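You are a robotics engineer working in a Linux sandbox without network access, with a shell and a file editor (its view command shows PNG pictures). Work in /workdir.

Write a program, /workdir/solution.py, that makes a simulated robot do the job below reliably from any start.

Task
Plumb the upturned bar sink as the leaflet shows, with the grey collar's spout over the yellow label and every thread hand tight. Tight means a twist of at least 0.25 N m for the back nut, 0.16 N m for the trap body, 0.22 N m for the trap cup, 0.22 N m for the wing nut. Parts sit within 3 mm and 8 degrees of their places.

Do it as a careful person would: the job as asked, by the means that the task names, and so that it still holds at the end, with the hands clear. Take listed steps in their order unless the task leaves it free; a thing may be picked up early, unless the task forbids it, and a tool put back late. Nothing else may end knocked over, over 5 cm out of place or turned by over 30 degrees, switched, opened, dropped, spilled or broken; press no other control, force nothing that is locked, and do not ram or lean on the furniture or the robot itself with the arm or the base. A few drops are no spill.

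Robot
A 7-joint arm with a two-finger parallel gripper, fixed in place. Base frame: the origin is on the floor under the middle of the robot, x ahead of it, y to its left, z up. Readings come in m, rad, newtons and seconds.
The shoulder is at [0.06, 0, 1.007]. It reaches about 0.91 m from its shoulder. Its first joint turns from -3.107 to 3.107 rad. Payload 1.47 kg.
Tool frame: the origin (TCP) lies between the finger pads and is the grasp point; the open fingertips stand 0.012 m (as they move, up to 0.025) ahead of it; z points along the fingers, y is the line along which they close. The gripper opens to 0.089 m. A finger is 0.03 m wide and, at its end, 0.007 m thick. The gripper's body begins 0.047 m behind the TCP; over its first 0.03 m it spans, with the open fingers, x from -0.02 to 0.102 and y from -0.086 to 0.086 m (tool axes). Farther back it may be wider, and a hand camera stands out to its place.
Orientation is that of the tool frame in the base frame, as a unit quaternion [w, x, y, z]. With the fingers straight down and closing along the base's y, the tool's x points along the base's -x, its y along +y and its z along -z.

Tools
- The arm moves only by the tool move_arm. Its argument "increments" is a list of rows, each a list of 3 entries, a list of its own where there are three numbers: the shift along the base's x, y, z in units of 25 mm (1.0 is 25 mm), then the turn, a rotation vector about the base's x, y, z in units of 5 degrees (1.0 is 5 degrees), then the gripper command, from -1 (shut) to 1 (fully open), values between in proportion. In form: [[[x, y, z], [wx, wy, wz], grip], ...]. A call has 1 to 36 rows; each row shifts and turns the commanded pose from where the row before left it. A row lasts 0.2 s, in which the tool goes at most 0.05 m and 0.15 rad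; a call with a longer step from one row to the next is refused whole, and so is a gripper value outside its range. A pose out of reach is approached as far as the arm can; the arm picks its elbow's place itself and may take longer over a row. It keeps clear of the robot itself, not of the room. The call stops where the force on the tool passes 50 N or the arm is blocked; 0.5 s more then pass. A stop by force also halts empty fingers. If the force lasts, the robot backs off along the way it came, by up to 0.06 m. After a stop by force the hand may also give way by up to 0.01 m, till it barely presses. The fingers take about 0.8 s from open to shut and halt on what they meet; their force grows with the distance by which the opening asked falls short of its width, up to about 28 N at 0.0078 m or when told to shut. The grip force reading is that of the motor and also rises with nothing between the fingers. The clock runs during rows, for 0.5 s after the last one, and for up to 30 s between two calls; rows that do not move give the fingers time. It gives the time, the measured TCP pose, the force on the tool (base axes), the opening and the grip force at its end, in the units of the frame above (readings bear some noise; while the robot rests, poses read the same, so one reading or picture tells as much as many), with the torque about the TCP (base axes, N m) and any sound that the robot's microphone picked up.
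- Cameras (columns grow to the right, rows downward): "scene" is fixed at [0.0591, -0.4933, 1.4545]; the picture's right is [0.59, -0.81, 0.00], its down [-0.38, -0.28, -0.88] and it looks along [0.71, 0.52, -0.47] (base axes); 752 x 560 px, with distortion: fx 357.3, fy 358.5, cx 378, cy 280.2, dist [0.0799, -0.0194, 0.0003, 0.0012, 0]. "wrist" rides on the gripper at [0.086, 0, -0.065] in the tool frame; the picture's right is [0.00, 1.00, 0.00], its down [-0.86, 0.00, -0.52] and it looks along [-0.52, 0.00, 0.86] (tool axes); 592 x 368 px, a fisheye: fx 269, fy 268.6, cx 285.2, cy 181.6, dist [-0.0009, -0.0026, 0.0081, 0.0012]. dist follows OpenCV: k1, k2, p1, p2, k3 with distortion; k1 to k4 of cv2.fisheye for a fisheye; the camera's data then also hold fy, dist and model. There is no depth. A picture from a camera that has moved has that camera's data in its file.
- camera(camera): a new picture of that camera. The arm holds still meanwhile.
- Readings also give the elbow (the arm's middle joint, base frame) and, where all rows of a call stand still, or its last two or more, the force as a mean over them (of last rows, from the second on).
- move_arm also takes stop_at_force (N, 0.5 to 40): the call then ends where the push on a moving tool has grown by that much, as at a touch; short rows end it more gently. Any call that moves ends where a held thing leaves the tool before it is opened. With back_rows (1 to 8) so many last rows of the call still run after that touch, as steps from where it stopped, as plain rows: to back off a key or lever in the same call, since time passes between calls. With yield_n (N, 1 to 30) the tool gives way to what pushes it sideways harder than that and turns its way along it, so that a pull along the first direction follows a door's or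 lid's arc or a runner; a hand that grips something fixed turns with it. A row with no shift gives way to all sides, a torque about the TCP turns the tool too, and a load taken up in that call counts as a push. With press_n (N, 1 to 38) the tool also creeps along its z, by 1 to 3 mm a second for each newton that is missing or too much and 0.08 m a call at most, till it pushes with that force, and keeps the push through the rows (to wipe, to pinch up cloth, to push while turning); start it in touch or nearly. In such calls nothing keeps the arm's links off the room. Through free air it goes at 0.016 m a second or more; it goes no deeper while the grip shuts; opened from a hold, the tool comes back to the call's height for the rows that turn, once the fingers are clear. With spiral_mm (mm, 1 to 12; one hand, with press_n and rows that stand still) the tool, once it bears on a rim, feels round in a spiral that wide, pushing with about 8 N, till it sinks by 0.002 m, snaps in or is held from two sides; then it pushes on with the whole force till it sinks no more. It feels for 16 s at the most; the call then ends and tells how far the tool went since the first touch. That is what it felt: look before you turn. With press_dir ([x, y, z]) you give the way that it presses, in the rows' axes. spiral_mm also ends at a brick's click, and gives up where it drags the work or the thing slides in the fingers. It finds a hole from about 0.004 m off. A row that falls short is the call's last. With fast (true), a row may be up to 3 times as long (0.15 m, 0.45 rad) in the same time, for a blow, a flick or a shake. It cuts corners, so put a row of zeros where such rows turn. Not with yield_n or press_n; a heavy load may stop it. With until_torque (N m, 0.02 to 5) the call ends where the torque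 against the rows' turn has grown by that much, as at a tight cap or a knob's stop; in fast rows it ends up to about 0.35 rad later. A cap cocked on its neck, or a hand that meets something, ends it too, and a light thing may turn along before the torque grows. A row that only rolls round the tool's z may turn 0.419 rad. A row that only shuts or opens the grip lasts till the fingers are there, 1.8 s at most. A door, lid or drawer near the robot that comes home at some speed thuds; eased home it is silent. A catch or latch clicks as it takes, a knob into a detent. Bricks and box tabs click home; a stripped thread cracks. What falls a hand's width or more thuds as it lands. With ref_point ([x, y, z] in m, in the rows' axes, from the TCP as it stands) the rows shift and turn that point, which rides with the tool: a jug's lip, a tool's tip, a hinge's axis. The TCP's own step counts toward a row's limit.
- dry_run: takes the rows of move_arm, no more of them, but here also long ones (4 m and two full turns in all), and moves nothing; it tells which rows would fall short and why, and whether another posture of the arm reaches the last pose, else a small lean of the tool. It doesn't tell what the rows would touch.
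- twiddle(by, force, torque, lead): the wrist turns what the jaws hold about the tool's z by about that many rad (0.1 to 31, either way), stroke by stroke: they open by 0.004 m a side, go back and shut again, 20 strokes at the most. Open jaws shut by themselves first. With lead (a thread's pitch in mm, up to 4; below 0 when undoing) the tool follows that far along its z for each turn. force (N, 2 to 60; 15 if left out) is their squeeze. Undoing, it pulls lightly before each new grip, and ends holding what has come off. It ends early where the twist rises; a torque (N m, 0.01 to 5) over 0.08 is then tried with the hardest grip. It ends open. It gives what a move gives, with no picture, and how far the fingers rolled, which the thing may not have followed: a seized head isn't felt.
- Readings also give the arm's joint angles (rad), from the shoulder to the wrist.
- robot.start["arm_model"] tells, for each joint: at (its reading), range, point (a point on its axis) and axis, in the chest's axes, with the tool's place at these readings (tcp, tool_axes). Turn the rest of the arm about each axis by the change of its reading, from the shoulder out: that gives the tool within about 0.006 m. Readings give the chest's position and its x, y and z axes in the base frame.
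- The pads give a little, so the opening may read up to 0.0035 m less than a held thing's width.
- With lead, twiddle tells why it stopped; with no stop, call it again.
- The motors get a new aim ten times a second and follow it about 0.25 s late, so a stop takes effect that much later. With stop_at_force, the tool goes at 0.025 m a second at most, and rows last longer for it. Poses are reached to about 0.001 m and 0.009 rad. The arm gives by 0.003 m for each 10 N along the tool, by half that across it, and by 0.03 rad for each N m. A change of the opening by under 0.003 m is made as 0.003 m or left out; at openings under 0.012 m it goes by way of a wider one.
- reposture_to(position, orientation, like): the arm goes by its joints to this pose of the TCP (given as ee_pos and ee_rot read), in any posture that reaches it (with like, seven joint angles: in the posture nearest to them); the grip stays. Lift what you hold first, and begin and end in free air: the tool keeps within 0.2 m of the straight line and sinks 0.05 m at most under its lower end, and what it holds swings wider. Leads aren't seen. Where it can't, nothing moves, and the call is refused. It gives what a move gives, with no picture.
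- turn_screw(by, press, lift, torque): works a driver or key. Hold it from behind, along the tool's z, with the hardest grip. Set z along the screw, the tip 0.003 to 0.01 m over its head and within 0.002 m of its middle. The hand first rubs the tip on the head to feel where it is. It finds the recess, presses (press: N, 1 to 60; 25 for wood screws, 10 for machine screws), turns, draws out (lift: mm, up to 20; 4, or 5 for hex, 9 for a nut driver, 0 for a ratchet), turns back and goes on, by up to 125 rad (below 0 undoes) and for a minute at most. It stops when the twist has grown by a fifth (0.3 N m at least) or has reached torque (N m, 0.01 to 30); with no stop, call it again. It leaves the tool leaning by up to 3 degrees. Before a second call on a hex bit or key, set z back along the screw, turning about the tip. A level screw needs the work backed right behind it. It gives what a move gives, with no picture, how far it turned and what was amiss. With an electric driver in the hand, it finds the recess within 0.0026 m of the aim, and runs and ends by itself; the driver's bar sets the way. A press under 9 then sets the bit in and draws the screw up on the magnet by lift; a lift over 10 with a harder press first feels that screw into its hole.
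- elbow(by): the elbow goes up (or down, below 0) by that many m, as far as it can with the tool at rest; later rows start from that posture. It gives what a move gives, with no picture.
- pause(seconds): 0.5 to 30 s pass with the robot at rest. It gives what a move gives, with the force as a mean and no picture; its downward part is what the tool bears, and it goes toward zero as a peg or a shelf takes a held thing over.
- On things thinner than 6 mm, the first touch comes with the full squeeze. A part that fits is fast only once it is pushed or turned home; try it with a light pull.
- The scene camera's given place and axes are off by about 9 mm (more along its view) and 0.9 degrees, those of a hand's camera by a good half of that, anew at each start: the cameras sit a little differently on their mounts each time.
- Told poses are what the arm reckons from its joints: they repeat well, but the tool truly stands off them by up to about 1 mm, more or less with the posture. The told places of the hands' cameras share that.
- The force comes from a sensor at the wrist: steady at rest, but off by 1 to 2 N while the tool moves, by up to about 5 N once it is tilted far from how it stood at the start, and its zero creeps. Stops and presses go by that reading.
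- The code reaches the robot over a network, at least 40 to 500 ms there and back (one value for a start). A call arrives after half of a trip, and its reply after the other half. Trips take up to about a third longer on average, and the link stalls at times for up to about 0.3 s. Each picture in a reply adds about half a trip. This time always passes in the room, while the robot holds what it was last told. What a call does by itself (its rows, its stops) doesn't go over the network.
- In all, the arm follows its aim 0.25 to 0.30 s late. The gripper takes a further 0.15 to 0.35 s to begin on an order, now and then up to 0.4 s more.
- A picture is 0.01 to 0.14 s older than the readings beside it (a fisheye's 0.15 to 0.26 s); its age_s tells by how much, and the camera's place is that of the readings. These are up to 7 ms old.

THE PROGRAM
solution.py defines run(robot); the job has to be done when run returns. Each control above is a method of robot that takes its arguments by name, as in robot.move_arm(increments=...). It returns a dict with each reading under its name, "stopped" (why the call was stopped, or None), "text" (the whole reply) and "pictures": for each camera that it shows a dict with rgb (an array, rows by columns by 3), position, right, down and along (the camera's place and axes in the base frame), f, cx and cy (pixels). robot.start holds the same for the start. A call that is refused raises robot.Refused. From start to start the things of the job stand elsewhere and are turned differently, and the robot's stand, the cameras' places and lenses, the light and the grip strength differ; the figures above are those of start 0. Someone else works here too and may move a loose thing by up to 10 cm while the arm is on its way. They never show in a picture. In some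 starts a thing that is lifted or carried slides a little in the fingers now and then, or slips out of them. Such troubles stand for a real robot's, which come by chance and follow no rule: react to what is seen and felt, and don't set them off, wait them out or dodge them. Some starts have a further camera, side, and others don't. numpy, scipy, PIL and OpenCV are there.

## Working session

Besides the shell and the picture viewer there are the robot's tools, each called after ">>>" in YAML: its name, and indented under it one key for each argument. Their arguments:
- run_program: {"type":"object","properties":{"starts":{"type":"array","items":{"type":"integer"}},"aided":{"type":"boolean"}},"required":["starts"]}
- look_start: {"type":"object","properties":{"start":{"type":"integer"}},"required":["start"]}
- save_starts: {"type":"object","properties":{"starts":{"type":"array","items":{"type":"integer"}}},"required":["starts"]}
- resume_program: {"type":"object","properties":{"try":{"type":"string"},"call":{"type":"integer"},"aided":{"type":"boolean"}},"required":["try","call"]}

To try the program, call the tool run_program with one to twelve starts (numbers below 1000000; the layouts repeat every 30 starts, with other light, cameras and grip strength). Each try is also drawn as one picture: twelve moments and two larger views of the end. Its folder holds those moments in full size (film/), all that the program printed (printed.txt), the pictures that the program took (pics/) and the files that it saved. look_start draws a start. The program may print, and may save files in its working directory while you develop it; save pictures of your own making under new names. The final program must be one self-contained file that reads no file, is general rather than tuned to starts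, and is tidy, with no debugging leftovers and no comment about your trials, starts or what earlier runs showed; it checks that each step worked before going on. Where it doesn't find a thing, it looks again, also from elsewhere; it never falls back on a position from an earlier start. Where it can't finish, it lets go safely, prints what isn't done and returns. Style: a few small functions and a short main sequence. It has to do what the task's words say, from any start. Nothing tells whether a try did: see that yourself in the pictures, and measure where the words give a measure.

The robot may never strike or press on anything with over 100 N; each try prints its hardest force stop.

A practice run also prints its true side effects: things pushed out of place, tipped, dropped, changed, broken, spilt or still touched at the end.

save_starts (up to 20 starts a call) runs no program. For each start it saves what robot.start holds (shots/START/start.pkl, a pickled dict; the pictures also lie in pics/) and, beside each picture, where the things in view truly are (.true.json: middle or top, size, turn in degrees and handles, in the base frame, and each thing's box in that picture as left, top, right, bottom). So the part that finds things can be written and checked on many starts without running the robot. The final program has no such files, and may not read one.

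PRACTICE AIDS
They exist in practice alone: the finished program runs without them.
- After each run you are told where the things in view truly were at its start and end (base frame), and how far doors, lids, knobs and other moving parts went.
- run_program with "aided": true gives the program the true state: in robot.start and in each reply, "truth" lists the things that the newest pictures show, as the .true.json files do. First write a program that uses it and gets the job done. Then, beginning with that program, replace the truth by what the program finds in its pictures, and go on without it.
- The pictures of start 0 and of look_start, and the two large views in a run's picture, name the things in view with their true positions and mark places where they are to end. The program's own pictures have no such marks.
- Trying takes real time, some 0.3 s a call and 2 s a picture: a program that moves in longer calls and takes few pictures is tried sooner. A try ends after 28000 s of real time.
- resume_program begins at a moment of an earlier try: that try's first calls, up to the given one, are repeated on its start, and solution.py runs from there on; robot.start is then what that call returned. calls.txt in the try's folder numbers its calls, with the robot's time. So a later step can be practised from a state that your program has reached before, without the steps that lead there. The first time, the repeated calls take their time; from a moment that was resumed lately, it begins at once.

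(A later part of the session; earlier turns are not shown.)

```bash
cd /workdir && cat src/5_pick.py src/3_arm.py
```

```text
# ---------------------------------------------------------------- picking up and setting down

TILTS = (-0.35, -0.17, 0, 0.09, 0.17, 0.27, 0.38, 0.5, 0.6, 0.68, 0.76, 0.84)


@dataclass
class Hold:
    """A way to hold a part."""
    part: Part
    inside: np.ndarray          # the part's pose in the tool frame
    width: float                # of what is between the fingers
    opening: float              # with which they come and go
    final: bool                 # whether the part can go to its place like this
    cost: float

    @property
    def hang(self):
        """How far the fingers or the part reach from the TCP."""
        return max(0.025, norm(self.inside[:3, 3]))

    def corners(self, tool):
        """The corners of the part at a tool pose, as balls of no size."""
        points = [(x + ahead * (half_x + rounding), y + aside * (half_y + rounding), z) for x, y, half_x, half_y, rounding in self.part.boxes
                  for ahead, aside, z in product((-1, 1), (-1, 1), (-self.part.origin, self.part.height))]
        return np.c_[carry(tool @ self.inside, points), np.zeros(len(points))]

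    def tool(self, pos, yaw):
        """The tool pose that holds the part level at pos while the hand faces yaw."""
        tool = inv(self.inside)
        facing = tool[:2, 0] + tool[:2, 2]
        return frame(pos, yaw - np.arctan2(facing[1], facing[0])) @ tool


def alike(part, pose, yaw):
    """Of the poses in which a part looks the same, the one that is turned nearest to a yaw."""
    turn = yaw - heading(pose)
    return pose @ frame((), part.period * round(turn / part.period) if part.period else turn)


def pinch(point, ground, yaw, tilt, roll, width):
    """The tool pose that puts the fingertips at a point, or as near to it as the ground lets them."""
    slope = abs(np.sin(tilt))
    edge = min(0.015, 0.0025 / max(slope, 0.01))        # from the point to the fingertips' low corner
    z = max(point[2], ground + 0.001 + edge * slope)
    return hand((*point[:2], z), yaw, tilt, roll) @ frame((np.sign(tilt) * (0.015 - edge), 0, -tip(width)))


def directions(bench, part, turn, sunk, on_rails):
    """Yaws of the hand that suit a part, each with how far it is off the best one."""
    pose, rails = bench.poses[part], heading(bench.poses[REST])
    if part.along:
        axis, skews = heading(pose) + turn, (0,) if part.becomes else (0, -0.4, 0.4, -0.8, 0.8)
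    elif sunk:
        axis, skews = rails, (0, -0.12, 0.12)
    else:
        yaws = bench.arm.bearing(pose[:3, 3]) + np.arange(-2.8, 2.9, 0.2)
        return [(yaw, 0) for yaw in yaws if not on_rails or abs(np.sin(yaw - rails)) > 0.55]
    return [(axis + flip + skew, abs(skew)) for flip, skew in product((0, np.pi), skews)]


def holds(bench, part, grip, spare):
    """The ways to take a part where it lies, each with its tool pose. If it lies askew, the hand leans with it and
    keeps away from its low side."""
    (grip_x, turn, width), lying = grip, bench.poses[part]
    level = frame(lying[:3, 3], heading(lying))
    ground, slant = level[2, 3] - part.origin, lying @ inv(level)
    on_rails = abs(ground - RAILS) < 0.001 and slant_of(lying) < 0.001
    sunk = on_rails and part is WASHER and not spare
    rolls = (0, -0.13, 0.13, -0.26, 0.26, -0.45, 0.45) if part.becomes and part.along else (0,)
    for (yaw, skew), tilt, roll, side in product(directions(bench, part, turn, sunk, on_rails), {part.tilt, *TILTS}, rolls, part.sides):
        pose = alike(part, level, yaw)
        across = frame((), yaw)[:3, 1]
        held = width / 2 - np.sqrt(part.bore ** 2 - 0.015 ** 2) if side else width
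        opening = 0.05 if skew > 0.2 else held + (0.01 if side else 0.012 if part is WING_NUT else 0.015)
        point = carry(pose, (grip_x, 0, part.tips)) + side * (width - held) / 2 * across
        lowest = ground - 0.008 * sunk + (held / 2 + 0.015) * abs(np.sin(roll))
        if lowest > point[2] + 0.007:
            continue
        tool = pinch(point, lowest, yaw, tilt, roll, held)
        final = (0 <= tilt <= 0.17 if part is WASHER else tilt == part.tilt) and skew < 0.2 and bool(side) == part.soft
        final = final and (not part.becomes or not spare and np.cos(yaw - heading(pose)) > 0)
        uphill = slant[2, :3] @ across
        cost = 2 * (not final) + abs(tilt) * (1 + 4 * part.soft) + 0.5 * (tilt < 0) + skew + abs(roll) + 0.25 * abs(side)
        cost += 0.05 * abs(wrap(yaw - bench.arm.bearing(point))) + 8 * (-side * uphill if side else abs(uphill))
        cost += 0.2 * abs(np.sin(yaw - heading(pose))) * (part is COLLAR)
        cost += 0.5 * sum(norm(point - place) < 0.04 and np.cos(yaw - tried) > 0.8 for place, tried in bench.missed)
        yield Hold(part, inv(tool) @ pose, held, opening, final, cost), slant @ tool


def over_part(hold, tool):
    """The pose from which a part is looked at before it is taken."""
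    return raised(tool, hold.part.height - hold.part.tips + 0.045)


def line_of_sight(hold, tool):
    """Balls along the way from the camera over a part down to the part."""
    lens, place = carry(over_part(hold, tool), CAMERA), carry(tool, hold.inside[:3, 3])
    return np.linspace((*lens, 0.015), (*place, 0), 20)[:-1]


def spares_spout(hold):
    """Whether the fingers keep off the spout of a part that has one."""
    tips = np.vstack([hand_balls(width, inv(hold.inside)) for width in (hold.opening, hold.width)])
    has_spout = hold.part in (COLLAR, BODY) or len(hold.part.boxes) > 2
    return not has_spout or prism_gap(tips[tips[:, 3] < 0.005], np.eye(4), hold.part.boxes[-1:], 1) > 0.003


def choose_hold(bench, step, part):
    """The best hold that the arm reaches with room for the hand, and its tool pose."""
    arm, pose = bench.arm, bench.poses[part]
    ground = pose[2, 3] - part.origin
    but = (part, REST) if part.soft or slant_of(pose) > 0.001 else (part,)
    usual = (part.grip_x, 0, part.width)
    for margin, (spare, grip) in product((0.002, -0.006), enumerate([usual, *(part.spare_grips or [usual])])):
        rooms = [(bench.clearance(hand_balls(hold.opening, tool), but, ground), hold, tool)
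                 for hold, tool in holds(bench, part, grip, spare) if spares_spout(hold)]
        for room, hold, tool in sorted(rooms, key=lambda option: option[1].cost - 50 * min(option[0], 0.012)):
            if (room > margin and arm.reaches(tool) and arm.reaches(over_part(hold, tool))
                    and bench.clearance(arm.balls(tool, hold.opening), but, ground) > margin
                    and (margin < 0 or bench.clearance(line_of_sight(hold, tool), but, ground) > 0)
                    and (part is not step.part or not hold.final or approach(bench, step, hold, 0.05) is not None)):
                return hold, tool
    del bench.poses[part]
    raise Trouble("the hand finds no room to take it")


def hover(bench, step):
    """Choose a hold and look at the part from just above it; choose anew if it lies otherwise than was thought."""
    for leeway in (0.3, 0.3, 0.5, 0.8):
        hold, tool = choose_hold(bench, step, bench.form(step.part))
        bench.arm.travel(over_part(hold, tool), bench.cruise(), hold.opening)
        bench.locate(step.part)
        if hold.part in bench.poses:
            thought = tool @ hold.inside
            pose = bench.poses[hold.part] = alike(hold.part, bench.poses[hold.part], heading(thought))
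            if norm(between(thought, pose) * (0, 0, 60, 2, 2, 1)) < leeway:
                return hold, pose @ inv(hold.inside)
    raise Trouble("it cannot be made out")


def pick_up(bench, step):
    arm, (hold, tool) = bench.arm, hover(bench, step)
    part, pose = hold.part, bench.poses.pop(hold.part)
    bench.missed.append((pose[:3, 3], heading(tool)))
    above = raised(tool, part.height - part.tips + 0.012)
    arm.move(above)
    arm.settle(above, hold.inside[:3, 3])
    thin = part.height < 0.006 and carry(inv(hold.inside), (0, 0, tip(hold.width)))[2] > 0
    advance = max(tip(hold.width) - tip(hold.opening), 0)
    touched = arm.feel(raised(tool, -advance - 0.003 * thin), 3)
    short = (arm.pose - tool)[2, 3]
    if touched and short > 0.002:
        raise Trouble("the fingers met something on the way down")
    arm.go(raised(tool, short + max(advance + 0.0004, 0.001)) if touched or thin else tool)
    if not arm.clamp(hold.width, curved=hold.width < part.bore):
        raise Trouble("the fingers did not close on it")
    across = hold.inside[1, 3]
    hold.inside = inv(arm.pose) @ pose
    hold.inside[1, 3] = across
    bench.held = hold
    bench.missed.pop()


def check_hold(bench, view):
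    """See where the level part sits in the fingers, as it may have slid down."""
    hold, arm = bench.held, bench.arm
    if not arm.holds:
        raise Trouble("it slipped out of the fingers")
    taken = arm.pose @ hold.inside
    note("hold", hold.part, taken)
    fits = [trace(view, hold.part.outline, raised(taken, -slid), 0.004) for slid in np.arange(-0.002, 0.009, 0.002)]
    pose, share = min(fits, key=lambda fit: norm((fit[0] - taken)[:2, 3]) + 0.3 * abs(fit[0] - taken)[2, 3] - 0.008 * fit[1])
    note("plan", hold.part, pose, share=share, shift=1000 * (inv(arm.pose) @ pose - hold.inside)[:3, 3])
    if share < 0.25:
        raise Trouble("it sits askew in the fingers")
    hold.inside = inv(arm.pose) @ pose


def let_go(bench):
    bench.arm.grip(bench.held.opening)
    bench.held = None


def low_way(bench, goal, bow):
    """Poses and postures that carry the held part to over a goal, no higher than the things near it ask and bowing in
    towards the robot by some way, or None if the arm cannot go like that."""
    arm, hold, way = bench.arm, bench.held, []

    def balls(pose, joints):
        return np.vstack([arm.balls(pose, hold.width, joints), hold.corners(pose)])

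    if arm.posture(goal) is None:
        return None
    shift, turns = (goal - arm.aim)[:3, 3] * (1, 1, 0), arm.posture(goal) - arm.joints
    for share in np.linspace(0, 1, int(max((norm(shift) + 2 * bow) / 0.08, (norm(turns[4:]) + abs(turns[0])) / 0.5)) + 2):
        joints = arm.joints + share * turns
        pose = arm.chain(joints)[0]
        pose[:3, 3] = arm.aim[:3, 3] + share * shift
        pose = arm.outwards(pose, -2 * bow * np.sqrt(share * (1 - share)))
        pose = raised(pose, max(bench.headroom(balls(pose, joints)), (goal - pose)[2, 3] - RAMP * (1 - share) * norm(shift)))
        way.append((pose, arm.posture(pose, joints)))
        if way[-1][1] is None:
            return None
    passing = [joints for start, end in zip(way, way[1:]) for joints in np.linspace(start[1], end[1], 8)]
    return way if all(bench.clearance(balls(arm.chain(joints)[0], joints)) > 0.002 for joints in passing) else None


def bring(bench, *goals):
    """Take the hand to the last of some poses: low if it carries a part, else high and by way of them all."""
    arm, hold = bench.arm, bench.held
    way = hold and next(filter(None, (low_way(bench, goals[-1], bow) for bow in (0, 0.1, 0.2))), None)
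    note("way", SINK, goals[-1], low=[round(p[2, 3], 3) for p, _ in (way or [])], j=arm.joints)
    if way:
        if arm.go(way[0][0], step=0.025):
            raise Trouble(f"the lift was stopped ({arm.stopped})")
        for pose, joints in way[1:]:
            arm.swing(pose, joints)
        note("way", SINK, goals[-1], j=arm.joints - arm.posture(goals[-1]))
        arm.move(goals[-1], stop_at_force=8)
    else:
        for goal in goals:
            arm.travel(goal, bench.cruise(hold.hang if hold else 0.025))


def parking(bench, hold):
    """An open place with room for hand and wrist: the tool pose that sets the part there, and an upright one high by it."""
    arm, best = bench.arm, (0.002, None)
    for place, turn in product(bench.open_places()[:100], (-1.05, 1.05, -1.57, 1.57)):
        yaw = arm.bearing(place) + turn
        goal = hold.tool(place + (0, 0, hold.part.origin), yaw)
        room = bench.clearance(np.vstack([arm.balls(goal, hold.opening), hold.corners(goal)])) if arm.reaches(goal) else 0
        best = max(best, (room, goal, hand(place + (0, 0, 0.1), yaw)), key=lambda option: option[0])
        if room > 0.02:
            break
    if best[1] is None:
        raise Trouble("there is no open place for it")
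    return best[1], arm.way_up(best[2], bench.cruise(hold.hang))[-1]


def set_aside(bench):
    """Stand the held part on an open place, where the upright hand can take it."""
    arm, hold = bench.arm, bench.held
    if hold.part.becomes and hold.final:
        hold.part, hold.inside, hold.final = hold.part.becomes, hold.inside @ hold.part.laid, False
    goal, upright = parking(bench, hold)
    bring(bench, upright, raised(goal, 0.045))
    arm.feel(raised(goal, -0.006), 3)
    if not arm.holds:
        raise Trouble("it slipped out of the fingers")
    pose = arm.pose @ hold.inside
    let_go(bench)
    bench.poses[hold.part] = frame((*pose[:2, 3], TABLE + hold.part.origin), heading(pose))
    arm.move(raised(arm.aim, 0.03), step=0.01)
    arm.travel(upright, upright[2, 3])


def rake(bench, form, place):
    """Push what lies at a place a little way into the open with the shut fingers, so that it settles where it can be taken."""
    arm, ground, options = bench.arm, place[2] - form.origin, []
    for way, side, (tilt, aside) in product(np.arange(0, 6.2, 0.3), (-1, 1), ((0, 0), (0, 0.012), (0.38, 0.012), (0.38, 0.022), (0.68, 0.022))):
        path = frame((*place[:2], ground), way)
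        points = carry(path, [(x, -side * aside, 0) for x in np.linspace(-form.radius - 0.018, 0.03, 5)])
        tools = [pinch(point, ground + min(0.005, form.height / 2), way + side * np.pi / 2, tilt, 0, 0) for point in points]
        room = bench.clearance(np.vstack([hand_balls(0, tool) for tool in tools]), (), ground)
        end = carry(path, (0.04 + form.radius, 0, 0))
        worth = min(bench.clearance(np.array([[*end, 0]]), (), ground), 0.05) + min(bench.inland(end), 0.15) - aside
        options += [(worth + 5 * min(room, 0.006), tools[0], tools[-1])] * int(room > 0)
    for _, start, end in sorted(options, key=lambda option: -option[0]):
        if all(arm.reaches(tool) and bench.clearance(arm.balls(tool, 0), (), ground) > 0 for tool in (start, end, raised(start, 0.08))):
            arm.travel(raised(start, 0.08), bench.cruise(), 0)
            if not arm.feel(start, 3):
                arm.feel(end, 5)
            arm.go(frame(-0.1 * (end - start)[:3, 3]) @ raised(arm.aim, 0.01))
            return


def seek(bench, step):
    """Look closely at the likeliest places of a lost part, and rake one that fails twice. Tells whether it was found."""
    for _ in range(4):
        form = bench.find_lost(step.part)
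        if not form:
            break
        place = bench.poses[form][:3, 3]
        try:
            hover(bench, step)
            return bool(choose_hold(bench, step, bench.form(step.part)))
        except Trouble:
            bench.poses.pop(bench.form(step.part), None)
            bench.in_vain.append(place)
        if any(norm(place - other) < 0.02 for other in bench.in_vain[:-1]):
            note("rake", form, frame(place))
            rake(bench, form, place)
            break
    return False


def fetch(bench, step):
    """Take a step's part in a hold that fits its place, by way of open places if need be."""
    if step.part.colour in PALE and not bench.before:
        bench.before = bench.look_at_sink()
    for _ in range(6):
        pick_up(bench, step)
        if bench.held.final and bench.held.part is step.part:
            return
        set_aside(bench)
    raise Trouble("no hold fits its place")

# ---------------------------------------------------------------- the arm

WRIST_LIMIT = 2.9       # of the last joint, either way
SQUEEZE = 0.011         # the fingers are told to shut by this much less than a part's width
CAMERA = (0.086, 0, -0.065)
CROSSING = 0.56         # the wrist keeps within this radius while the arm swings round


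def tip(width):
    """How far the fingertips stand ahead of the TCP at an opening."""
    return np.sqrt(0.055 ** 2 - (width / 2 - 0.009) ** 2) - 0.0297


def hand_balls(width, tool):
    """Balls that cover the fingers, the gripper and the camera at a tool pose, each as its middle and radius."""
    finger = [(x, width / 2 + y, z, radius) for x in (-0.011, 0, 0.011) for y, z, radius in (
        (0.004, tip(width) - 0.004, 0.004), (0.006, tip(width) - 0.018, 0.007), (0.013, -0.02, 0.012), (0.029, -0.04, 0.013))]
    body = [(0, 0.035, -0.075, 0.03), (0, 0, -0.13, 0.045), (0.045, 0, -0.1, 0.025), (0.086, 0, -0.085, 0.027)]
    balls = np.vstack([np.array(finger + body) * (1, side, 1, 1) for side in (1, -1)])
    return np.c_[carry(tool, balls[:, :3]), balls[:, 3]]


class Arm:
    """The robot, with the pose that it was last told (aim) and the one that it reads (pose)."""

    def __init__(self, robot):
        self.robot, start = robot, robot.start
        model, chest = start["arm_model"], frame(start["chest position"])
        chest[:3, :3] = np.transpose(start["chest axes"])
        self.zero, self.limits = np.array(model["at"]), np.array(model["range"]).T
        self.pivots, self.axes = carry(chest, model["point"]), unit(np.array(model["axis"]) @ chest[:3, :3].T)
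        self.tool = frame(carry(chest, model["tcp"]))
        self.tool[:3, :3] = chest[:3, :3] @ np.transpose(model["tool_axes"])
        self.width = start["opening"]
        self.read(start)
        self.aim = self.pose

    def read(self, reply):
        w, x, y, z = reply["ee_rot"]
        self.pose = frame(reply["ee_pos"])
        self.pose[:3, :3] = Rotation.from_quat([x, y, z, w]).as_matrix()
        self.joints, self.opening = np.array(reply["joint angles"]), reply["opening"]
        self.twist, self.stopped = reply["torque"][2], reply["stopped"]
        self.holds = reply["grip_force"] > 0.7 and self.opening > 0.002

    def chain(self, joints):
        """The tool's pose, and each joint's pivot and axis."""
        pose, pivots, axes = np.eye(4), [], []
        turns = Rotation.from_rotvec(self.axes * (joints - self.zero)[:, None]).as_matrix()
        for turn, pivot, axis in zip(turns, self.pivots, self.axes):
            pivots.append(carry(pose, pivot))
            axes.append(pose[:3, :3] @ axis)
            pose = pose @ np.vstack([np.c_[turn, pivot - turn @ pivot], (0, 0, 0, 1)])
        return pose @ self.tool, np.array(pivots), np.array(axes)

    def bearing(self, pos):
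        return np.arctan2(*(pos[:2] - self.pivots[0, :2])[::-1])

    def outwards(self, pose, by):
        return frame(by * unit(pose[:2, 3] - self.pivots[0, :2])) @ pose

    def posture(self, goal, joints=None):
        """Joint angles for a pose, near to some others or else with the elbow up, or None."""
        if joints is None:
            bearing = self.bearing(goal[:3, 3])
            side = np.sign(np.sin(np.arctan2(goal[1, 2], goal[0, 2]) - bearing))
            joints = np.array([bearing, 0.3, 0, 1.5, 0, 1, wrap(bearing - heading(goal))] if goal[2, 2] < -0.3 else
                              [bearing - 0.5 * side, 0.6, 0, 2.1, 1.6 * side, 1.6, -2.8 * side])
        for _ in range(40):
            pose, pivots, axes = self.chain(joints)
            error = between(pose, goal) * (1, 1, 1, 0.3, 0.3, 0.3)
            if norm(error) < 0.0005:
                return joints
            rates = np.r_[np.cross(axes, pose[:3, 3] - pivots).T, 0.3 * axes.T] * (1, 1, 0, 1, 1, 1, 1)
            change = rates.T @ np.linalg.solve(rates @ rates.T + 1e-4 * np.eye(6), error)
            joints = np.clip(joints + change * min(1, 0.4 / abs(change).max()), *self.limits)
        return None

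    def reaches(self, goal):
        """Whether a pose can be held with something to spare in the arm's length and in the wrist."""
        postures = (self.posture(self.outwards(goal, by)) for by in (0.008, 0))
        return all(joints is not None and abs(joints[6]) < WRIST_LIMIT + 0.05 and joints[5] > 0.15 for joints in postures)

    def balls(self, goal, width, joints=None):
        """Balls that cover the hand and the forearm at a pose, with the arm in about some posture."""
        pose, pivots, axes = self.chain(self.posture(goal) if joints is None else joints)
        pivots += (goal - pose)[:3, 3]
        spans = (pivots[3:5], pivots[5] + np.outer((-0.05, 0.05), axes[5]), carry(goal, [(0, 0, -0.15), (0, 0, -0.27)]))
        links = np.vstack([np.linspace(*span, 6) for span in spans])
        return np.vstack([hand_balls(width, goal), np.c_[links, np.full(len(links), 0.045)]])

    def send(self, shift, turn, count, still=0, **options):
        """Shift and turn the aim in some equal rows, then stand still for some. Tells whether the call was stopped."""
        grip = float(np.clip(self.width / 0.0444 - 1, -1, 1))
        row = [(np.divide(shift, count) / 0.025).tolist(), (np.degrees(turn) / count / 5).tolist(), grip]
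        self.read(self.robot.move_arm(increments=[row] * count + [[[0, 0, 0], [0, 0, 0], grip]] * still, **options))
        if self.stopped or "press_n" in options:
            self.aim = self.pose
        else:
            self.aim = frame(self.aim[:3, 3]) @ nudge(np.r_[shift, turn]) @ frame(-self.aim[:3, 3]) @ self.aim
        return bool(self.stopped)

    def go(self, goal, width=None, step=0.04, still=0, **options):
        """Move straight to a pose. Tells whether the call was stopped."""
        self.width = self.width if width is None else width
        shift, turn = np.split(between(self.aim, goal), 2)
        count = int(np.clip(np.ceil(max(norm(shift) / step, norm(turn) / 0.13)), 1, 36 - still))
        return self.send(shift, turn, count, still, **options)

    def move(self, goal, width=None, **options):
        """Move straight through free air, downwards ready to stop at a touch, and once more if the hand ends a little off."""
        if goal[2, 3] < self.aim[2, 3] - 0.002:
            options.setdefault("stop_at_force", 8)
        for _ in range(2):
            stopped = self.go(goal, width, **options)
            miss = norm((goal - self.pose)[:3, 3])
            if miss < 0.0016 and not stopped:
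                return
            self.aim = self.pose
            if stopped or miss > 0.012:
                raise Trouble(f"the hand did not get through ({self.stopped})")

    def feel(self, goal, force=4.0, step=0.003):
        """Move slowly until the pose or a touch. Tells whether it touched."""
        return self.go(goal, step=step, stop_at_force=force)

    def grip(self, width):
        self.go(self.aim, width, still=2)

    def clamp(self, width, curved=False):
        """Shut the fingers on a thing. Tells whether something of that width is between them; a curved wall is
        thinner between the corners of leaning fingers."""
        self.grip(max(width - SQUEEZE, 0))
        return self.holds and self.opening < width + 0.005 and (curved or self.opening > width - 0.005)

    def roll(self, angle, rate=0.4, lead=0.0, **options):
        """Turn the upright hand clockwise as seen from above, by rate in each row, sinking by lead for each rad.
        Gives how far it turned."""
        yaw, wrist = heading(self.pose), self.joints[6]
        self.send((0, 0, -lead * angle), (0, 0, -angle), int(np.clip(np.ceil(abs(angle) / rate), 1, 36)), **options)
        about = self.joints[6] - wrist
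        return about + wrap(yaw - heading(self.pose) - about)

    def settle(self, goal, point):
        """Creep until a point that rides with the tool stands where it does at the goal."""
        for _ in range(4):
            error = carry(goal, point) - carry(self.pose, point)
            if norm(error[:2]) < 0.0004:
                break
            self.send(0.6 * error, (0, 0, 0), 1, still=1)
        self.aim = goal

    def way_up(self, pose, height):
        """Poses that lead from a pose up to a height, drawing in as far as the arm's length asks."""
        way = [pose]
        while way[-1][2, 3] < height - 0.001:
            near_limit = self.posture(self.outwards(way[-1], 0.1)) is None
            above = raised(way[-1], min(height - way[-1][2, 3], 0.07 if near_limit else 1))
            way.append(next((p for p in (self.outwards(above, -by) for by in np.arange(0, 0.12, 0.01))
                             if self.posture(self.outwards(p, 0.008)) is not None), above))
        wrist = norm(carry(way[-1], (0, 0, -0.2))[:2] - self.pivots[0, :2])
        return way[1:] + [self.outwards(way[-1], CROSSING - wrist)] * int(wrist > CROSSING + 0.005)

    def swing(self, goal, joints, splits=2):
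        """Go to a pose by the joints, in two halves if the robot finds no way at once."""
        x, y, z, w = Rotation.from_matrix(goal[:3, :3]).as_quat()
        try:
            self.read(self.robot.reposture_to(position=goal[:3, 3].tolist(), orientation=[w, x, y, z], like=joints.tolist()))
        except self.robot.Refused:
            if not splits:
                raise Trouble("the arm finds no way there") from None
            middle = (self.joints + joints) / 2
            half_way = self.chain(middle)[0]
            self.swing(raised(half_way, (goal - half_way)[2, 3]), middle, splits - 1)
            self.swing(goal, joints, splits - 1)
        self.aim = self.pose if self.stopped else goal
        if self.stopped:
            raise Trouble(f"a move was stopped ({self.stopped})")

    def travel(self, goal, height, width=None):
        """Rise to a height, swing over and come down to a pose, ready to stop at a touch."""
        for pose in self.way_up(self.aim, height):
            self.move(pose)
        first, *rest = [goal, *self.way_up(goal, height)][::-1]
        joints = self.posture(first)
        if joints is None:
            raise Trouble("a pose is out of reach")
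        self.swing(first, joints)
        for pose in rest or [goal]:
            self.move(pose, width, stop_at_force=8)
```

```bash
cd /workdir && cat src/1_model.py
```

```text
"""Plumb an upturned bar sink as its leaflet shows, by the wrist camera and by touch.

Poses are 4 x 4 matrices in the base frame; lengths are in m, angles in rad.
"""
from dataclasses import dataclass, replace
from functools import partial
from itertools import islice, product

import cv2
import numpy as np
from numpy.linalg import inv, norm
from scipy.optimize import least_squares
from scipy.spatial import ConvexHull
from scipy.spatial.transform import Rotation


class Trouble(Exception):
    """A step did not work."""


# ---------------------------------------------------------------- geometry

def frame(pos, yaw=0.0, pitch=0.0, roll=0.0):
    pose = np.eye(4)
    pose[:3, :3] = Rotation.from_euler("ZYX", [yaw, pitch, roll]).as_matrix()
    pose[:len(pos), 3] = pos
    return pose


def hand(pos, yaw, tilt=0.0, roll=0.0):
    """A tool pose: fingers down, the camera on the side of yaw, leaning back by tilt."""
    return frame(pos, yaw, -tilt, np.pi + roll)


def leaning(lean, x, z=0.0, spin=0.0):
    """The frame of a thing that has its foot at x and z, is spun about its axis and leans towards x."""
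    return frame((x, 0, z), 0, lean) @ frame((), spin)


def nudge(change):
    """The pose made of a shift and a rotation vector."""
    pose = frame(change[:3])
    pose[:3, :3] = Rotation.from_rotvec(change[3:]).as_matrix()
    return pose


def between(start, end):
    """The shift and the rotation vector that lead from one pose to another."""
    return np.r_[(end - start)[:3, 3], Rotation.from_matrix(end[:3, :3] @ start[:3, :3].T).as_rotvec()]


def raised(pose, by):
    return frame((0, 0, by)) @ pose


def carry(pose, points):
    return np.asarray(points) @ pose[:3, :3].T + pose[:3, 3]


def unit(vectors):
    return vectors / (norm(vectors, axis=-1, keepdims=True) + 1e-12)


def wrap(angle):
    return (angle + np.pi) % (2 * np.pi) - np.pi


def heading(pose):
    return np.arctan2(pose[1, 0], pose[0, 0])


def slant_of(pose):
    return np.arcsin(min(norm(pose[2, :2]), 1))


def grid(centre, reach, cell, z=0.0):
    steps = np.arange(-round(reach / cell), round(reach / cell) + 1) * cell
    x, y = np.meshgrid(steps + centre[0], steps + centre[1])
    return np.dstack([x, y, np.full_like(x, z)])


def outside(boxes, points):
    """Distance in plan from rounded boxes, each (x, y, half length, half width, rounding)."""
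    gaps = []
    for x, y, half_x, half_y, rounding in boxes:
        beyond = abs(points[..., :2] - (x, y)) - (half_x, half_y)
        gaps.append(norm(np.maximum(beyond, 0), axis=-1) + np.minimum(beyond.max(-1), 0) - rounding)
    return np.min(gaps, axis=0)


def disc(radius, x=0.0):
    return [(x, 0, 0, 0, radius)]


# An outline has one row for each point of an edge: the point, its tangent, the side that it is seen from
# and, where the point lies on the axis of a rod, the rod's radius.

UP, DOWN, OUT, IN = (0, 1), (0, -1), (1, 0), (-1, 0)


def circle(radius, z, side=UP):
    """A level circle that is seen from one side."""
    angles = np.linspace(0, 2 * np.pi, 60, endpoint=False)
    out = np.c_[np.cos(angles), np.sin(angles), 0 * angles]
    return np.hstack([radius * out + (0, 0, z), np.cross((0, 0, 1), out), side[0] * out + (0, 0, side[1]), 0 * out[:, :1]])


def line(start, end, z, count):
    start, end = np.r_[start, z], np.r_[end, z]
    return np.hstack([np.linspace(start, end, count), np.tile([*unit(end - start), 0, 0, 1, 0], (count, 1))])


def rod(start, end, radius, count):
    axis = unit(np.subtract(end, start))
    return np.array([[*point, *(side * axis), 0, 0, 0, radius] for point in np.linspace(start, end, count) for side in (1, -1)])


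def rectangle(x0, x1, half, z, corner, count):
    return np.vstack([line((x0 + corner, y), (x1 - corner, y), z, count) for y in (-half, half)]
                     + [line((x, corner - half), (x, half - corner), z, count) for x in (x0, x1)])


def ring(radius, bore, height):
    """The edges of a flat ring, as its rounded corners show them."""
    return np.vstack([circle(radius, height), circle(bore, height - 0.0004), circle(radius, 0.0003, OUT), circle(bore, 0.0005, IN)])


def flanks(radius, foot, top):
    return rod((0, 0, foot + 0.002), (0, 0, top - 0.002), radius, round((top - foot) / 0.003))


def pipe_end(radius, bore, z, side):
    return np.vstack([circle(radius, z, OUT), circle(radius, z, side), circle(bore, z, side)])


def stub(radius, end, count):
    """A pipe that sticks out of a round part."""
    return np.vstack([rod((0, 0, 0.034), (0, 0, end - 0.002), radius, count), circle(radius, end, OUT)])


def placed(outline, pose):
    rot = pose[:3, :3].T
    return np.hstack([carry(pose, outline[:, :3]), outline[:, 3:6] @ rot, outline[:, 6:9] @ rot, outline[:, 9:]])


# ---------------------------------------------------------------- the things of the job

TABLE = 0.74
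FLANGE = 0.744
RAILS = 0.756
BOWL_TOP = 0.84

# Brightness, red over blue and green over both, as logarithms against the table's colour: middle and spread.
COLOURS = {
    "table": ((0, 0, 0), (9, 0.12, 9)),
    "blue": ((0, -0.7, 0), (9, 0.3, 9)),
    "red": ((0, 1.15, -0.27), (9, 0.5, 0.14)),
    "brass": ((0, 1.35, 0.34), (9, 0.85, 0.24)),
    "yellow": ((0.2, 1.35, 0.44), (0.5, 0.5, 0.16)),
    "wood": ((0, 0.78, 0.06), (9, 0.25, 0.06)),
    "white": ((0.4, 0.3, 0), (0.7, 0.13, 0.08)),
    "steel": ((0.2, 0.27, 0), (9, 0.13, 0.08)),
    "grey": ((-0.2, 0.19, 0), (0.7, 0.09, 0.08)),
    "black": ((-0.9, 0.35, 0), (0.45, 0.3, 0.1)),
}
PALE = ("white", "steel", "grey")       # these do not stand out against the sink


@dataclass(eq=False)
class Shape:
    """How a thing looks and what room it takes, in its own frame."""
    name: str
    colour: str
    boxes: list                 # its plan
    height: float
    levels: tuple = (0,)        # heights at which the plan is looked for
    bore: float = 0.0
    period: float = 0.0         # the turn after which it looks the same, 0 if round
    outline: np.ndarray = None
    origin: float = 0.0         # height of its frame over what it lies on

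    @property
    def radius(self):
        return max(np.hypot(abs(x) + half_x, abs(y) + half_y) + rounding for x, y, half_x, half_y, rounding in self.boxes)

    def yaws(self, step):
        return np.arange(0, self.period, step) if self.period else [0]


@dataclass(eq=False)
class Part(Shape):
    """A shape that is picked up."""
    width: float = 0.0          # between the fingers
    tips: float = 0.0           # height of the fingertips in its frame
    grip_x: float = 0.0
    sides: tuple = (0,)         # 0: it is taken across its width; 1 or -1: by its wall on that side
    along: bool = False         # the fingers have to lie along its x
    spare_grips: tuple = ()     # for a tight spot, each as grip_x, the hand's turn against its x, and width
    becomes: Shape = None       # if it is not upright: what it is once the hand has tipped it
    laid: np.ndarray = None     # the frame of that in this one
    tilt: float = 0.0           # of the hand that takes it for that
    crown: np.ndarray = None    # its round top edges, if it hides the mouth that it goes on

    @property
    def soft(self):
        return 0 not in self.sides


@dataclass
class Step:
    """Where a part goes. Heights are those of the part's foot."""
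    part: Part
    post: float                 # place of the stud or the tail along the sink's x
    mouth: np.ndarray           # outline of what it goes over or into
    rim: float                  # height of that mouth
    rests: float                # where it stops when lowered
    seat: float                 # where it ends
    yaw: float = None           # its turn against the sink, if that matters
    turn: float = 0.0           # length of its thread
    twist: float = 0.0          # torque to tighten it to
    push: float = None          # opening of the fingers that push it home

    @property
    def plan(self):
        """The room that the fitted part takes in the sink's frame; one with a spout is turned half round."""
        if self.yaw is None:
            return disc(self.part.radius, self.post)
        return [(-x, -y, half_x, half_y, rounding + 0.004) for x, y, half_x, half_y, rounding in self.part.boxes]


def rubber(name, colour, bore, height):
    return Part(name, colour, disc(0.029), height, (height,), bore, outline=ring(0.029, bore, height - 0.0007),
                width=0.058, tips=0.001, sides=(1, -1))


LABEL_EDGE = rectangle(-0.069, -0.047, 0.02, 0.1002, 0.002, 10)
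FLANGE_EDGE = rectangle(-0.1147, 0.1847, 0.1147, 0.0027, 0.03, 30)
TAIL_EDGE = circle(0.01775, 0.156)
NECK_EDGE = np.vstack([circle(0.0227, 0.074), circle(0.0168, 0.074)])
BODY_EDGE = np.vstack([NECK_EDGE, circle(0.0285, 0.058, OUT), rod((0, -0.036, 0.0425), (0, -0.058, 0.0425), 0.0155, 12)])
TUBE_EDGE = np.vstack([circle(0.0159, 0.075), circle(0.01275, 0.075)])
CUP_EDGE = circle(0.0283, 0.052)

SINK = Shape("sink", "steel", [(0.035, 0, 0.135, 0.1, 0.015)], 0.004, (0.003,), period=2 * np.pi,
             outline=np.vstack([TAIL_EDGE, LABEL_EDGE, FLANGE_EDGE]))
LABEL = Shape("label", "yellow", [(-0.058, 0, 0.011, 0.02, 0)], 0.1, (0.1,))
BOWL = Shape("bowl", "steel", [(0, 0, 0.047, 0.047, 0.05)], 0.1)
REST = Shape("seal rest", "wood", [(0, 0, 0.075, 0.075, 0)], 0.004, (0.008,), period=np.pi / 2)
REST_RAILS = [(0, y, 0.07, 0.003, 0) for y in (-0.05, -0.026, 0.026, 0.05)]
LEAFLET = Shape("leaflet", "white", [(0, 0, 0.21, 0.011, 0)], 0.03, (0.01,), period=np.pi)

WASHER = Part("blue washer", "blue", disc(0.021), 0.004, (0.004,), 0.0045, outline=ring(0.0208, 0.0045, 0.0034),
              width=0.042, tips=-0.002)
DISC = Part("clamp disc", "steel", disc(0.022), 0.009, (0.001, 0.009), outline=ring(0.0216, 0.0053, 0.0089),
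            width=0.044, tips=0.002)
WING_NUT = Part("wing nut", "brass", disc(0.009) + [(0, 0, 0.02, 0.002, 0)], 0.02, (0.005, 0.015), period=np.pi,
                outline=np.vstack([ring(0.0085, 0.0049, 0.011)] + [line((0.013 * x, y), (0.019 * x, y), 0.018, 6)
                                                                   for x in (-1, 1) for y in (-0.002, 0.002)]),
                width=0.018, tips=0.004, along=True)
GASKETS = [rubber(f"{which} black gasket", "black", 0.022, 0.005) for which in ("lower", "upper")]
COLLAR = Part("overflow collar", "grey", disc(0.028) + [(0.04, 0, 0.016, 0.0085, 0)], 0.018, (0.002, 0.016), 0.022,
              period=2 * np.pi, width=0.056, tips=0.004, sides=(0, 1, -1),
              outline=np.vstack([ring(0.028, 0.0218, 0.017), placed(stub(0.0085, 0.056, 15), leaning(np.pi / 2, 0, 0.009))]))
NUT = Part("back nut", "white", disc(0.028), 0.012, (0.001, 0.012), 0.0215, outline=ring(0.028, 0.0218, 0.0109),
           width=0.056, tips=0.0025)
BODY = Part("trap body", "white", disc(0.028) + [(0, -0.04, 0.015, 0.0205, 0)], 0.074, (0.03, 0.055),
            period=2 * np.pi, outline=BODY_EDGE, width=0.0453, tips=0.061, crown=NECK_EDGE)
SEAL = rubber("red seal", "red", 0.0235, 0.004)
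TUBE = Part("dip tube", "grey", disc(0.016), 0.075, (0.002, 0.04, 0.075),
            outline=np.vstack([TUBE_EDGE, circle(0.0159, 0, OUT)]), width=0.0318, tips=0.055, crown=TUBE_EDGE)
CUP = Part("trap cup", "white", disc(0.029), 0.057, (0.002, 0.052), width=0.057, tips=0.035,
           outline=np.vstack([CUP_EDGE, circle(0.0283, 0, OUT)]), crown=CUP_EDGE)


def fallen(part, edges, lie, boxes, height, **rest):
    """A part as it lies when it is not upright; unless laid says otherwise, the hand tips it the whole way back."""
    usual = dict(period=2 * np.pi, along=True, width=part.width, becomes=part, laid=lie)
    return Part(part.name, part.colour, boxes, height, outline=placed(edges, lie), **usual | rest)


def lying_body(spin, origin=0.028):
    """The body on its side, with its spout spun by so much from straight down."""
    spout = [(0.0135, 0.045 * np.sign(spin), 0.015, 0.0155, 0)] * bool(spin)
    return fallen(BODY, WHOLE_BODY, leaning(np.pi / 2, -0.029, 0, np.pi / 2 + spin),
                  [(0, 0, 0.029, 0.028, 0), (0.037, 0, 0.008, 0.0225, 0)] + spout, 0.029,
                  origin=origin, tips=-0.011, grip_x=0.047, spare_grips=((-0.022, 0, 0.057), (0.008, np.pi / 2, 0.074)))


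def lying_wing_nut(lean, x, z):
    """The wing nut on its side, with its foot at x and z."""
    return fallen(WING_NUT, WHOLE_WING_NUT, leaning(lean, x, z, np.pi / 2), [(-0.0045, 0, 0.007, 0.009, 0), (0.003, 0, 0.006, 0.02, 0)],
                  0.022, levels=(0.009,), width=0.04, tips=0.002, grip_x=0.007, spare_grips=((-0.001, np.pi / 2, 0.021),),
                  tilt=-0.35, laid=leaning(1.57, x, z, np.pi / 2))


WHOLE_BODY = np.vstack([pipe_end(0.0227, 0.0168, 0.074, UP), flanks(0.0227, 0.06, 0.074), circle(0.0283, 0.058, OUT),
                        flanks(0.028, 0, 0.058), pipe_end(0.028, 0.022, 0, DOWN),
                        placed(stub(0.0155, 0.0605, 25), frame((0, 0, 0.0425), 0, 0, np.pi / 2))])
WHOLE_CUP = np.vstack([circle(0.025, 0.057, OUT), flanks(0.0285, 0, 0.051), pipe_end(0.0285, 0.023, 0, DOWN)])
WHOLE_TUBE = np.vstack([pipe_end(0.0159, 0.01275, 0.075, UP), flanks(0.0159, 0, 0.075), pipe_end(0.0159, 0.01275, 0, DOWN)])
WHOLE_DISC = np.vstack([pipe_end(0.0216, 0.0053, 0.009, UP), pipe_end(0.0216, 0.0053, 0, DOWN)])
WHOLE_WING_NUT = np.vstack([pipe_end(0.0085, 0.0049, 0, DOWN), circle(0.0085, 0.011, OUT)]
                           + [placed(rectangle(*span, 0.008, 0.001, 0.001, 15), frame((0, 0, 0.0116), 0, 0, -np.pi / 2))
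                              for span in ((-0.0196, -0.0077), (0.0077, 0.0196))])

LYING_BODY, STILTED_BODY = lying_body(-1.36), lying_body(0, 0.0605)
PROPPED_BODY = fallen(BODY, WHOLE_BODY, leaning(0.68, -0.028, 0.018, np.pi / 2), [(0, 0, 0.036, 0.022, 0.006)], 0.073,
                      levels=(0.033, 0.053), width=0.057, tips=0.042)
UPTURNED_BODY = fallen(BODY, WHOLE_BODY, leaning(2.72, -0.01, 0.077, np.pi / 2), disc(0.029), 0.08, levels=(0.045, 0.075),
                       width=0.057, tips=0.051, becomes=STILTED_BODY, laid=leaning(1.15, 0.002, 0.0505))
HEADSTANDING_BODY = fallen(BODY, WHOLE_BODY, leaning(np.pi, 0, 0.074), disc(0.029), 0.074, levels=(0.045, 0.074), width=0.057,
                           tips=0.053, spare_grips=((0, np.pi / 2, 0.057),), becomes=LYING_BODY, laid=leaning(1.3, 0, 0.045))
LYING_CUP = fallen(CUP, WHOLE_CUP, leaning(np.pi / 2, -0.026), [(0, 0, 0.026, 0.0285, 0), (0.028, 0, 0.003, 0.025, 0)], 0.029,
                   origin=0.0285, tips=-0.011, grip_x=0.024, spare_grips=((-0.02, 0, 0.057), (0.0025, np.pi / 2, 0.057)),
                   laid=leaning(1.38, -0.026))
UPTURNED_CUP = fallen(CUP, WHOLE_CUP, leaning(np.pi, 0, 0.057), disc(0.029), 0.057, levels=(0.057,), bore=0.02, period=0,
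                      along=False, tips=0.031, becomes=LYING_CUP, laid=leaning(1.3, 0, 0.03))
LYING_TUBE = fallen(TUBE, WHOLE_TUBE, leaning(np.pi / 2, -0.0375), [(0, 0, 0.0375, 0.016, 0)], 0.016, period=np.pi,
                    origin=0.016, tips=-0.009, grip_x=0.033, spare_grips=((0, 0, 0.0318), (0, np.pi / 2, 0.075)))
STANDING_DISC = fallen(DISC, WHOLE_DISC, leaning(np.pi / 2, -0.0045), [(0, 0, 0.0045, 0.022, 0)], 0.022, levels=(0, 0.01),
                       period=np.pi, origin=0.022, tips=-0.012, spare_grips=((-0.018, 0, 0.044),), laid=leaning(0.85, -0.014, -0.012))

# The ways in which a part may lie about, the usual one first.
FORMS = {part: [part] for part in (WASHER, SEAL, *GASKETS, NUT, COLLAR)} | {
    DISC: [DISC, STANDING_DISC],
    CUP: [CUP, LYING_CUP, UPTURNED_CUP],
    BODY: [LYING_BODY, BODY, lying_body(1.36), PROPPED_BODY, UPTURNED_BODY, HEADSTANDING_BODY, STILTED_BODY],
    WING_NUT: [WING_NUT, lying_wing_nut(2.23, -0.0075, 0.014), lying_wing_nut(1.57, -0.0095, 0.0095)],
    TUBE: [TUBE, LYING_TUBE]}

STUD = 0.145
ON_TAIL = dict(post=0, mouth=TAIL_EDGE, rim=0.896)
ON_STUD = dict(post=STUD, mouth=FLANGE_EDGE, rim=0.774)
ON_NECK = dict(post=0, mouth=placed(NECK_EDGE, frame((0, 0, 0.142))), rim=0.956)
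STEPS = [
    Step(WASHER, **ON_STUD, rests=0.747, seat=0.744, push=0.022),
    Step(DISC, **ON_STUD, rests=0.748, seat=0.748, push=0.022),
    Step(WING_NUT, **ON_STUD, rests=0.7645, seat=0.757, turn=38.0, twist=0.32),
    Step(GASKETS[0], **ON_TAIL, rests=0.896, seat=0.840, push=0.048),
    Step(COLLAR, **ON_TAIL, rests=0.845, seat=0.845, yaw=np.pi),
    Step(GASKETS[1], **ON_TAIL, rests=0.896, seat=0.863, push=0.048),
    Step(NUT, **ON_TAIL, rests=0.875, seat=0.868, turn=19.0, twist=0.36),
    Step(BODY, **ON_TAIL, rests=0.889, seat=0.882, yaw=3.22, turn=19.0, twist=0.26),
    Step(SEAL, **ON_NECK, rests=0.956, seat=0.940, push=0.051),
    Step(TUBE, **ON_NECK, rests=0.9065, seat=0.9065, push=0.02),
    Step(CUP, 0, placed(TUBE_EDGE, frame((0, 0, 0.1665))), 0.9815, rests=0.9535, seat=0.944, turn=19.0, twist=0.32),
]
```

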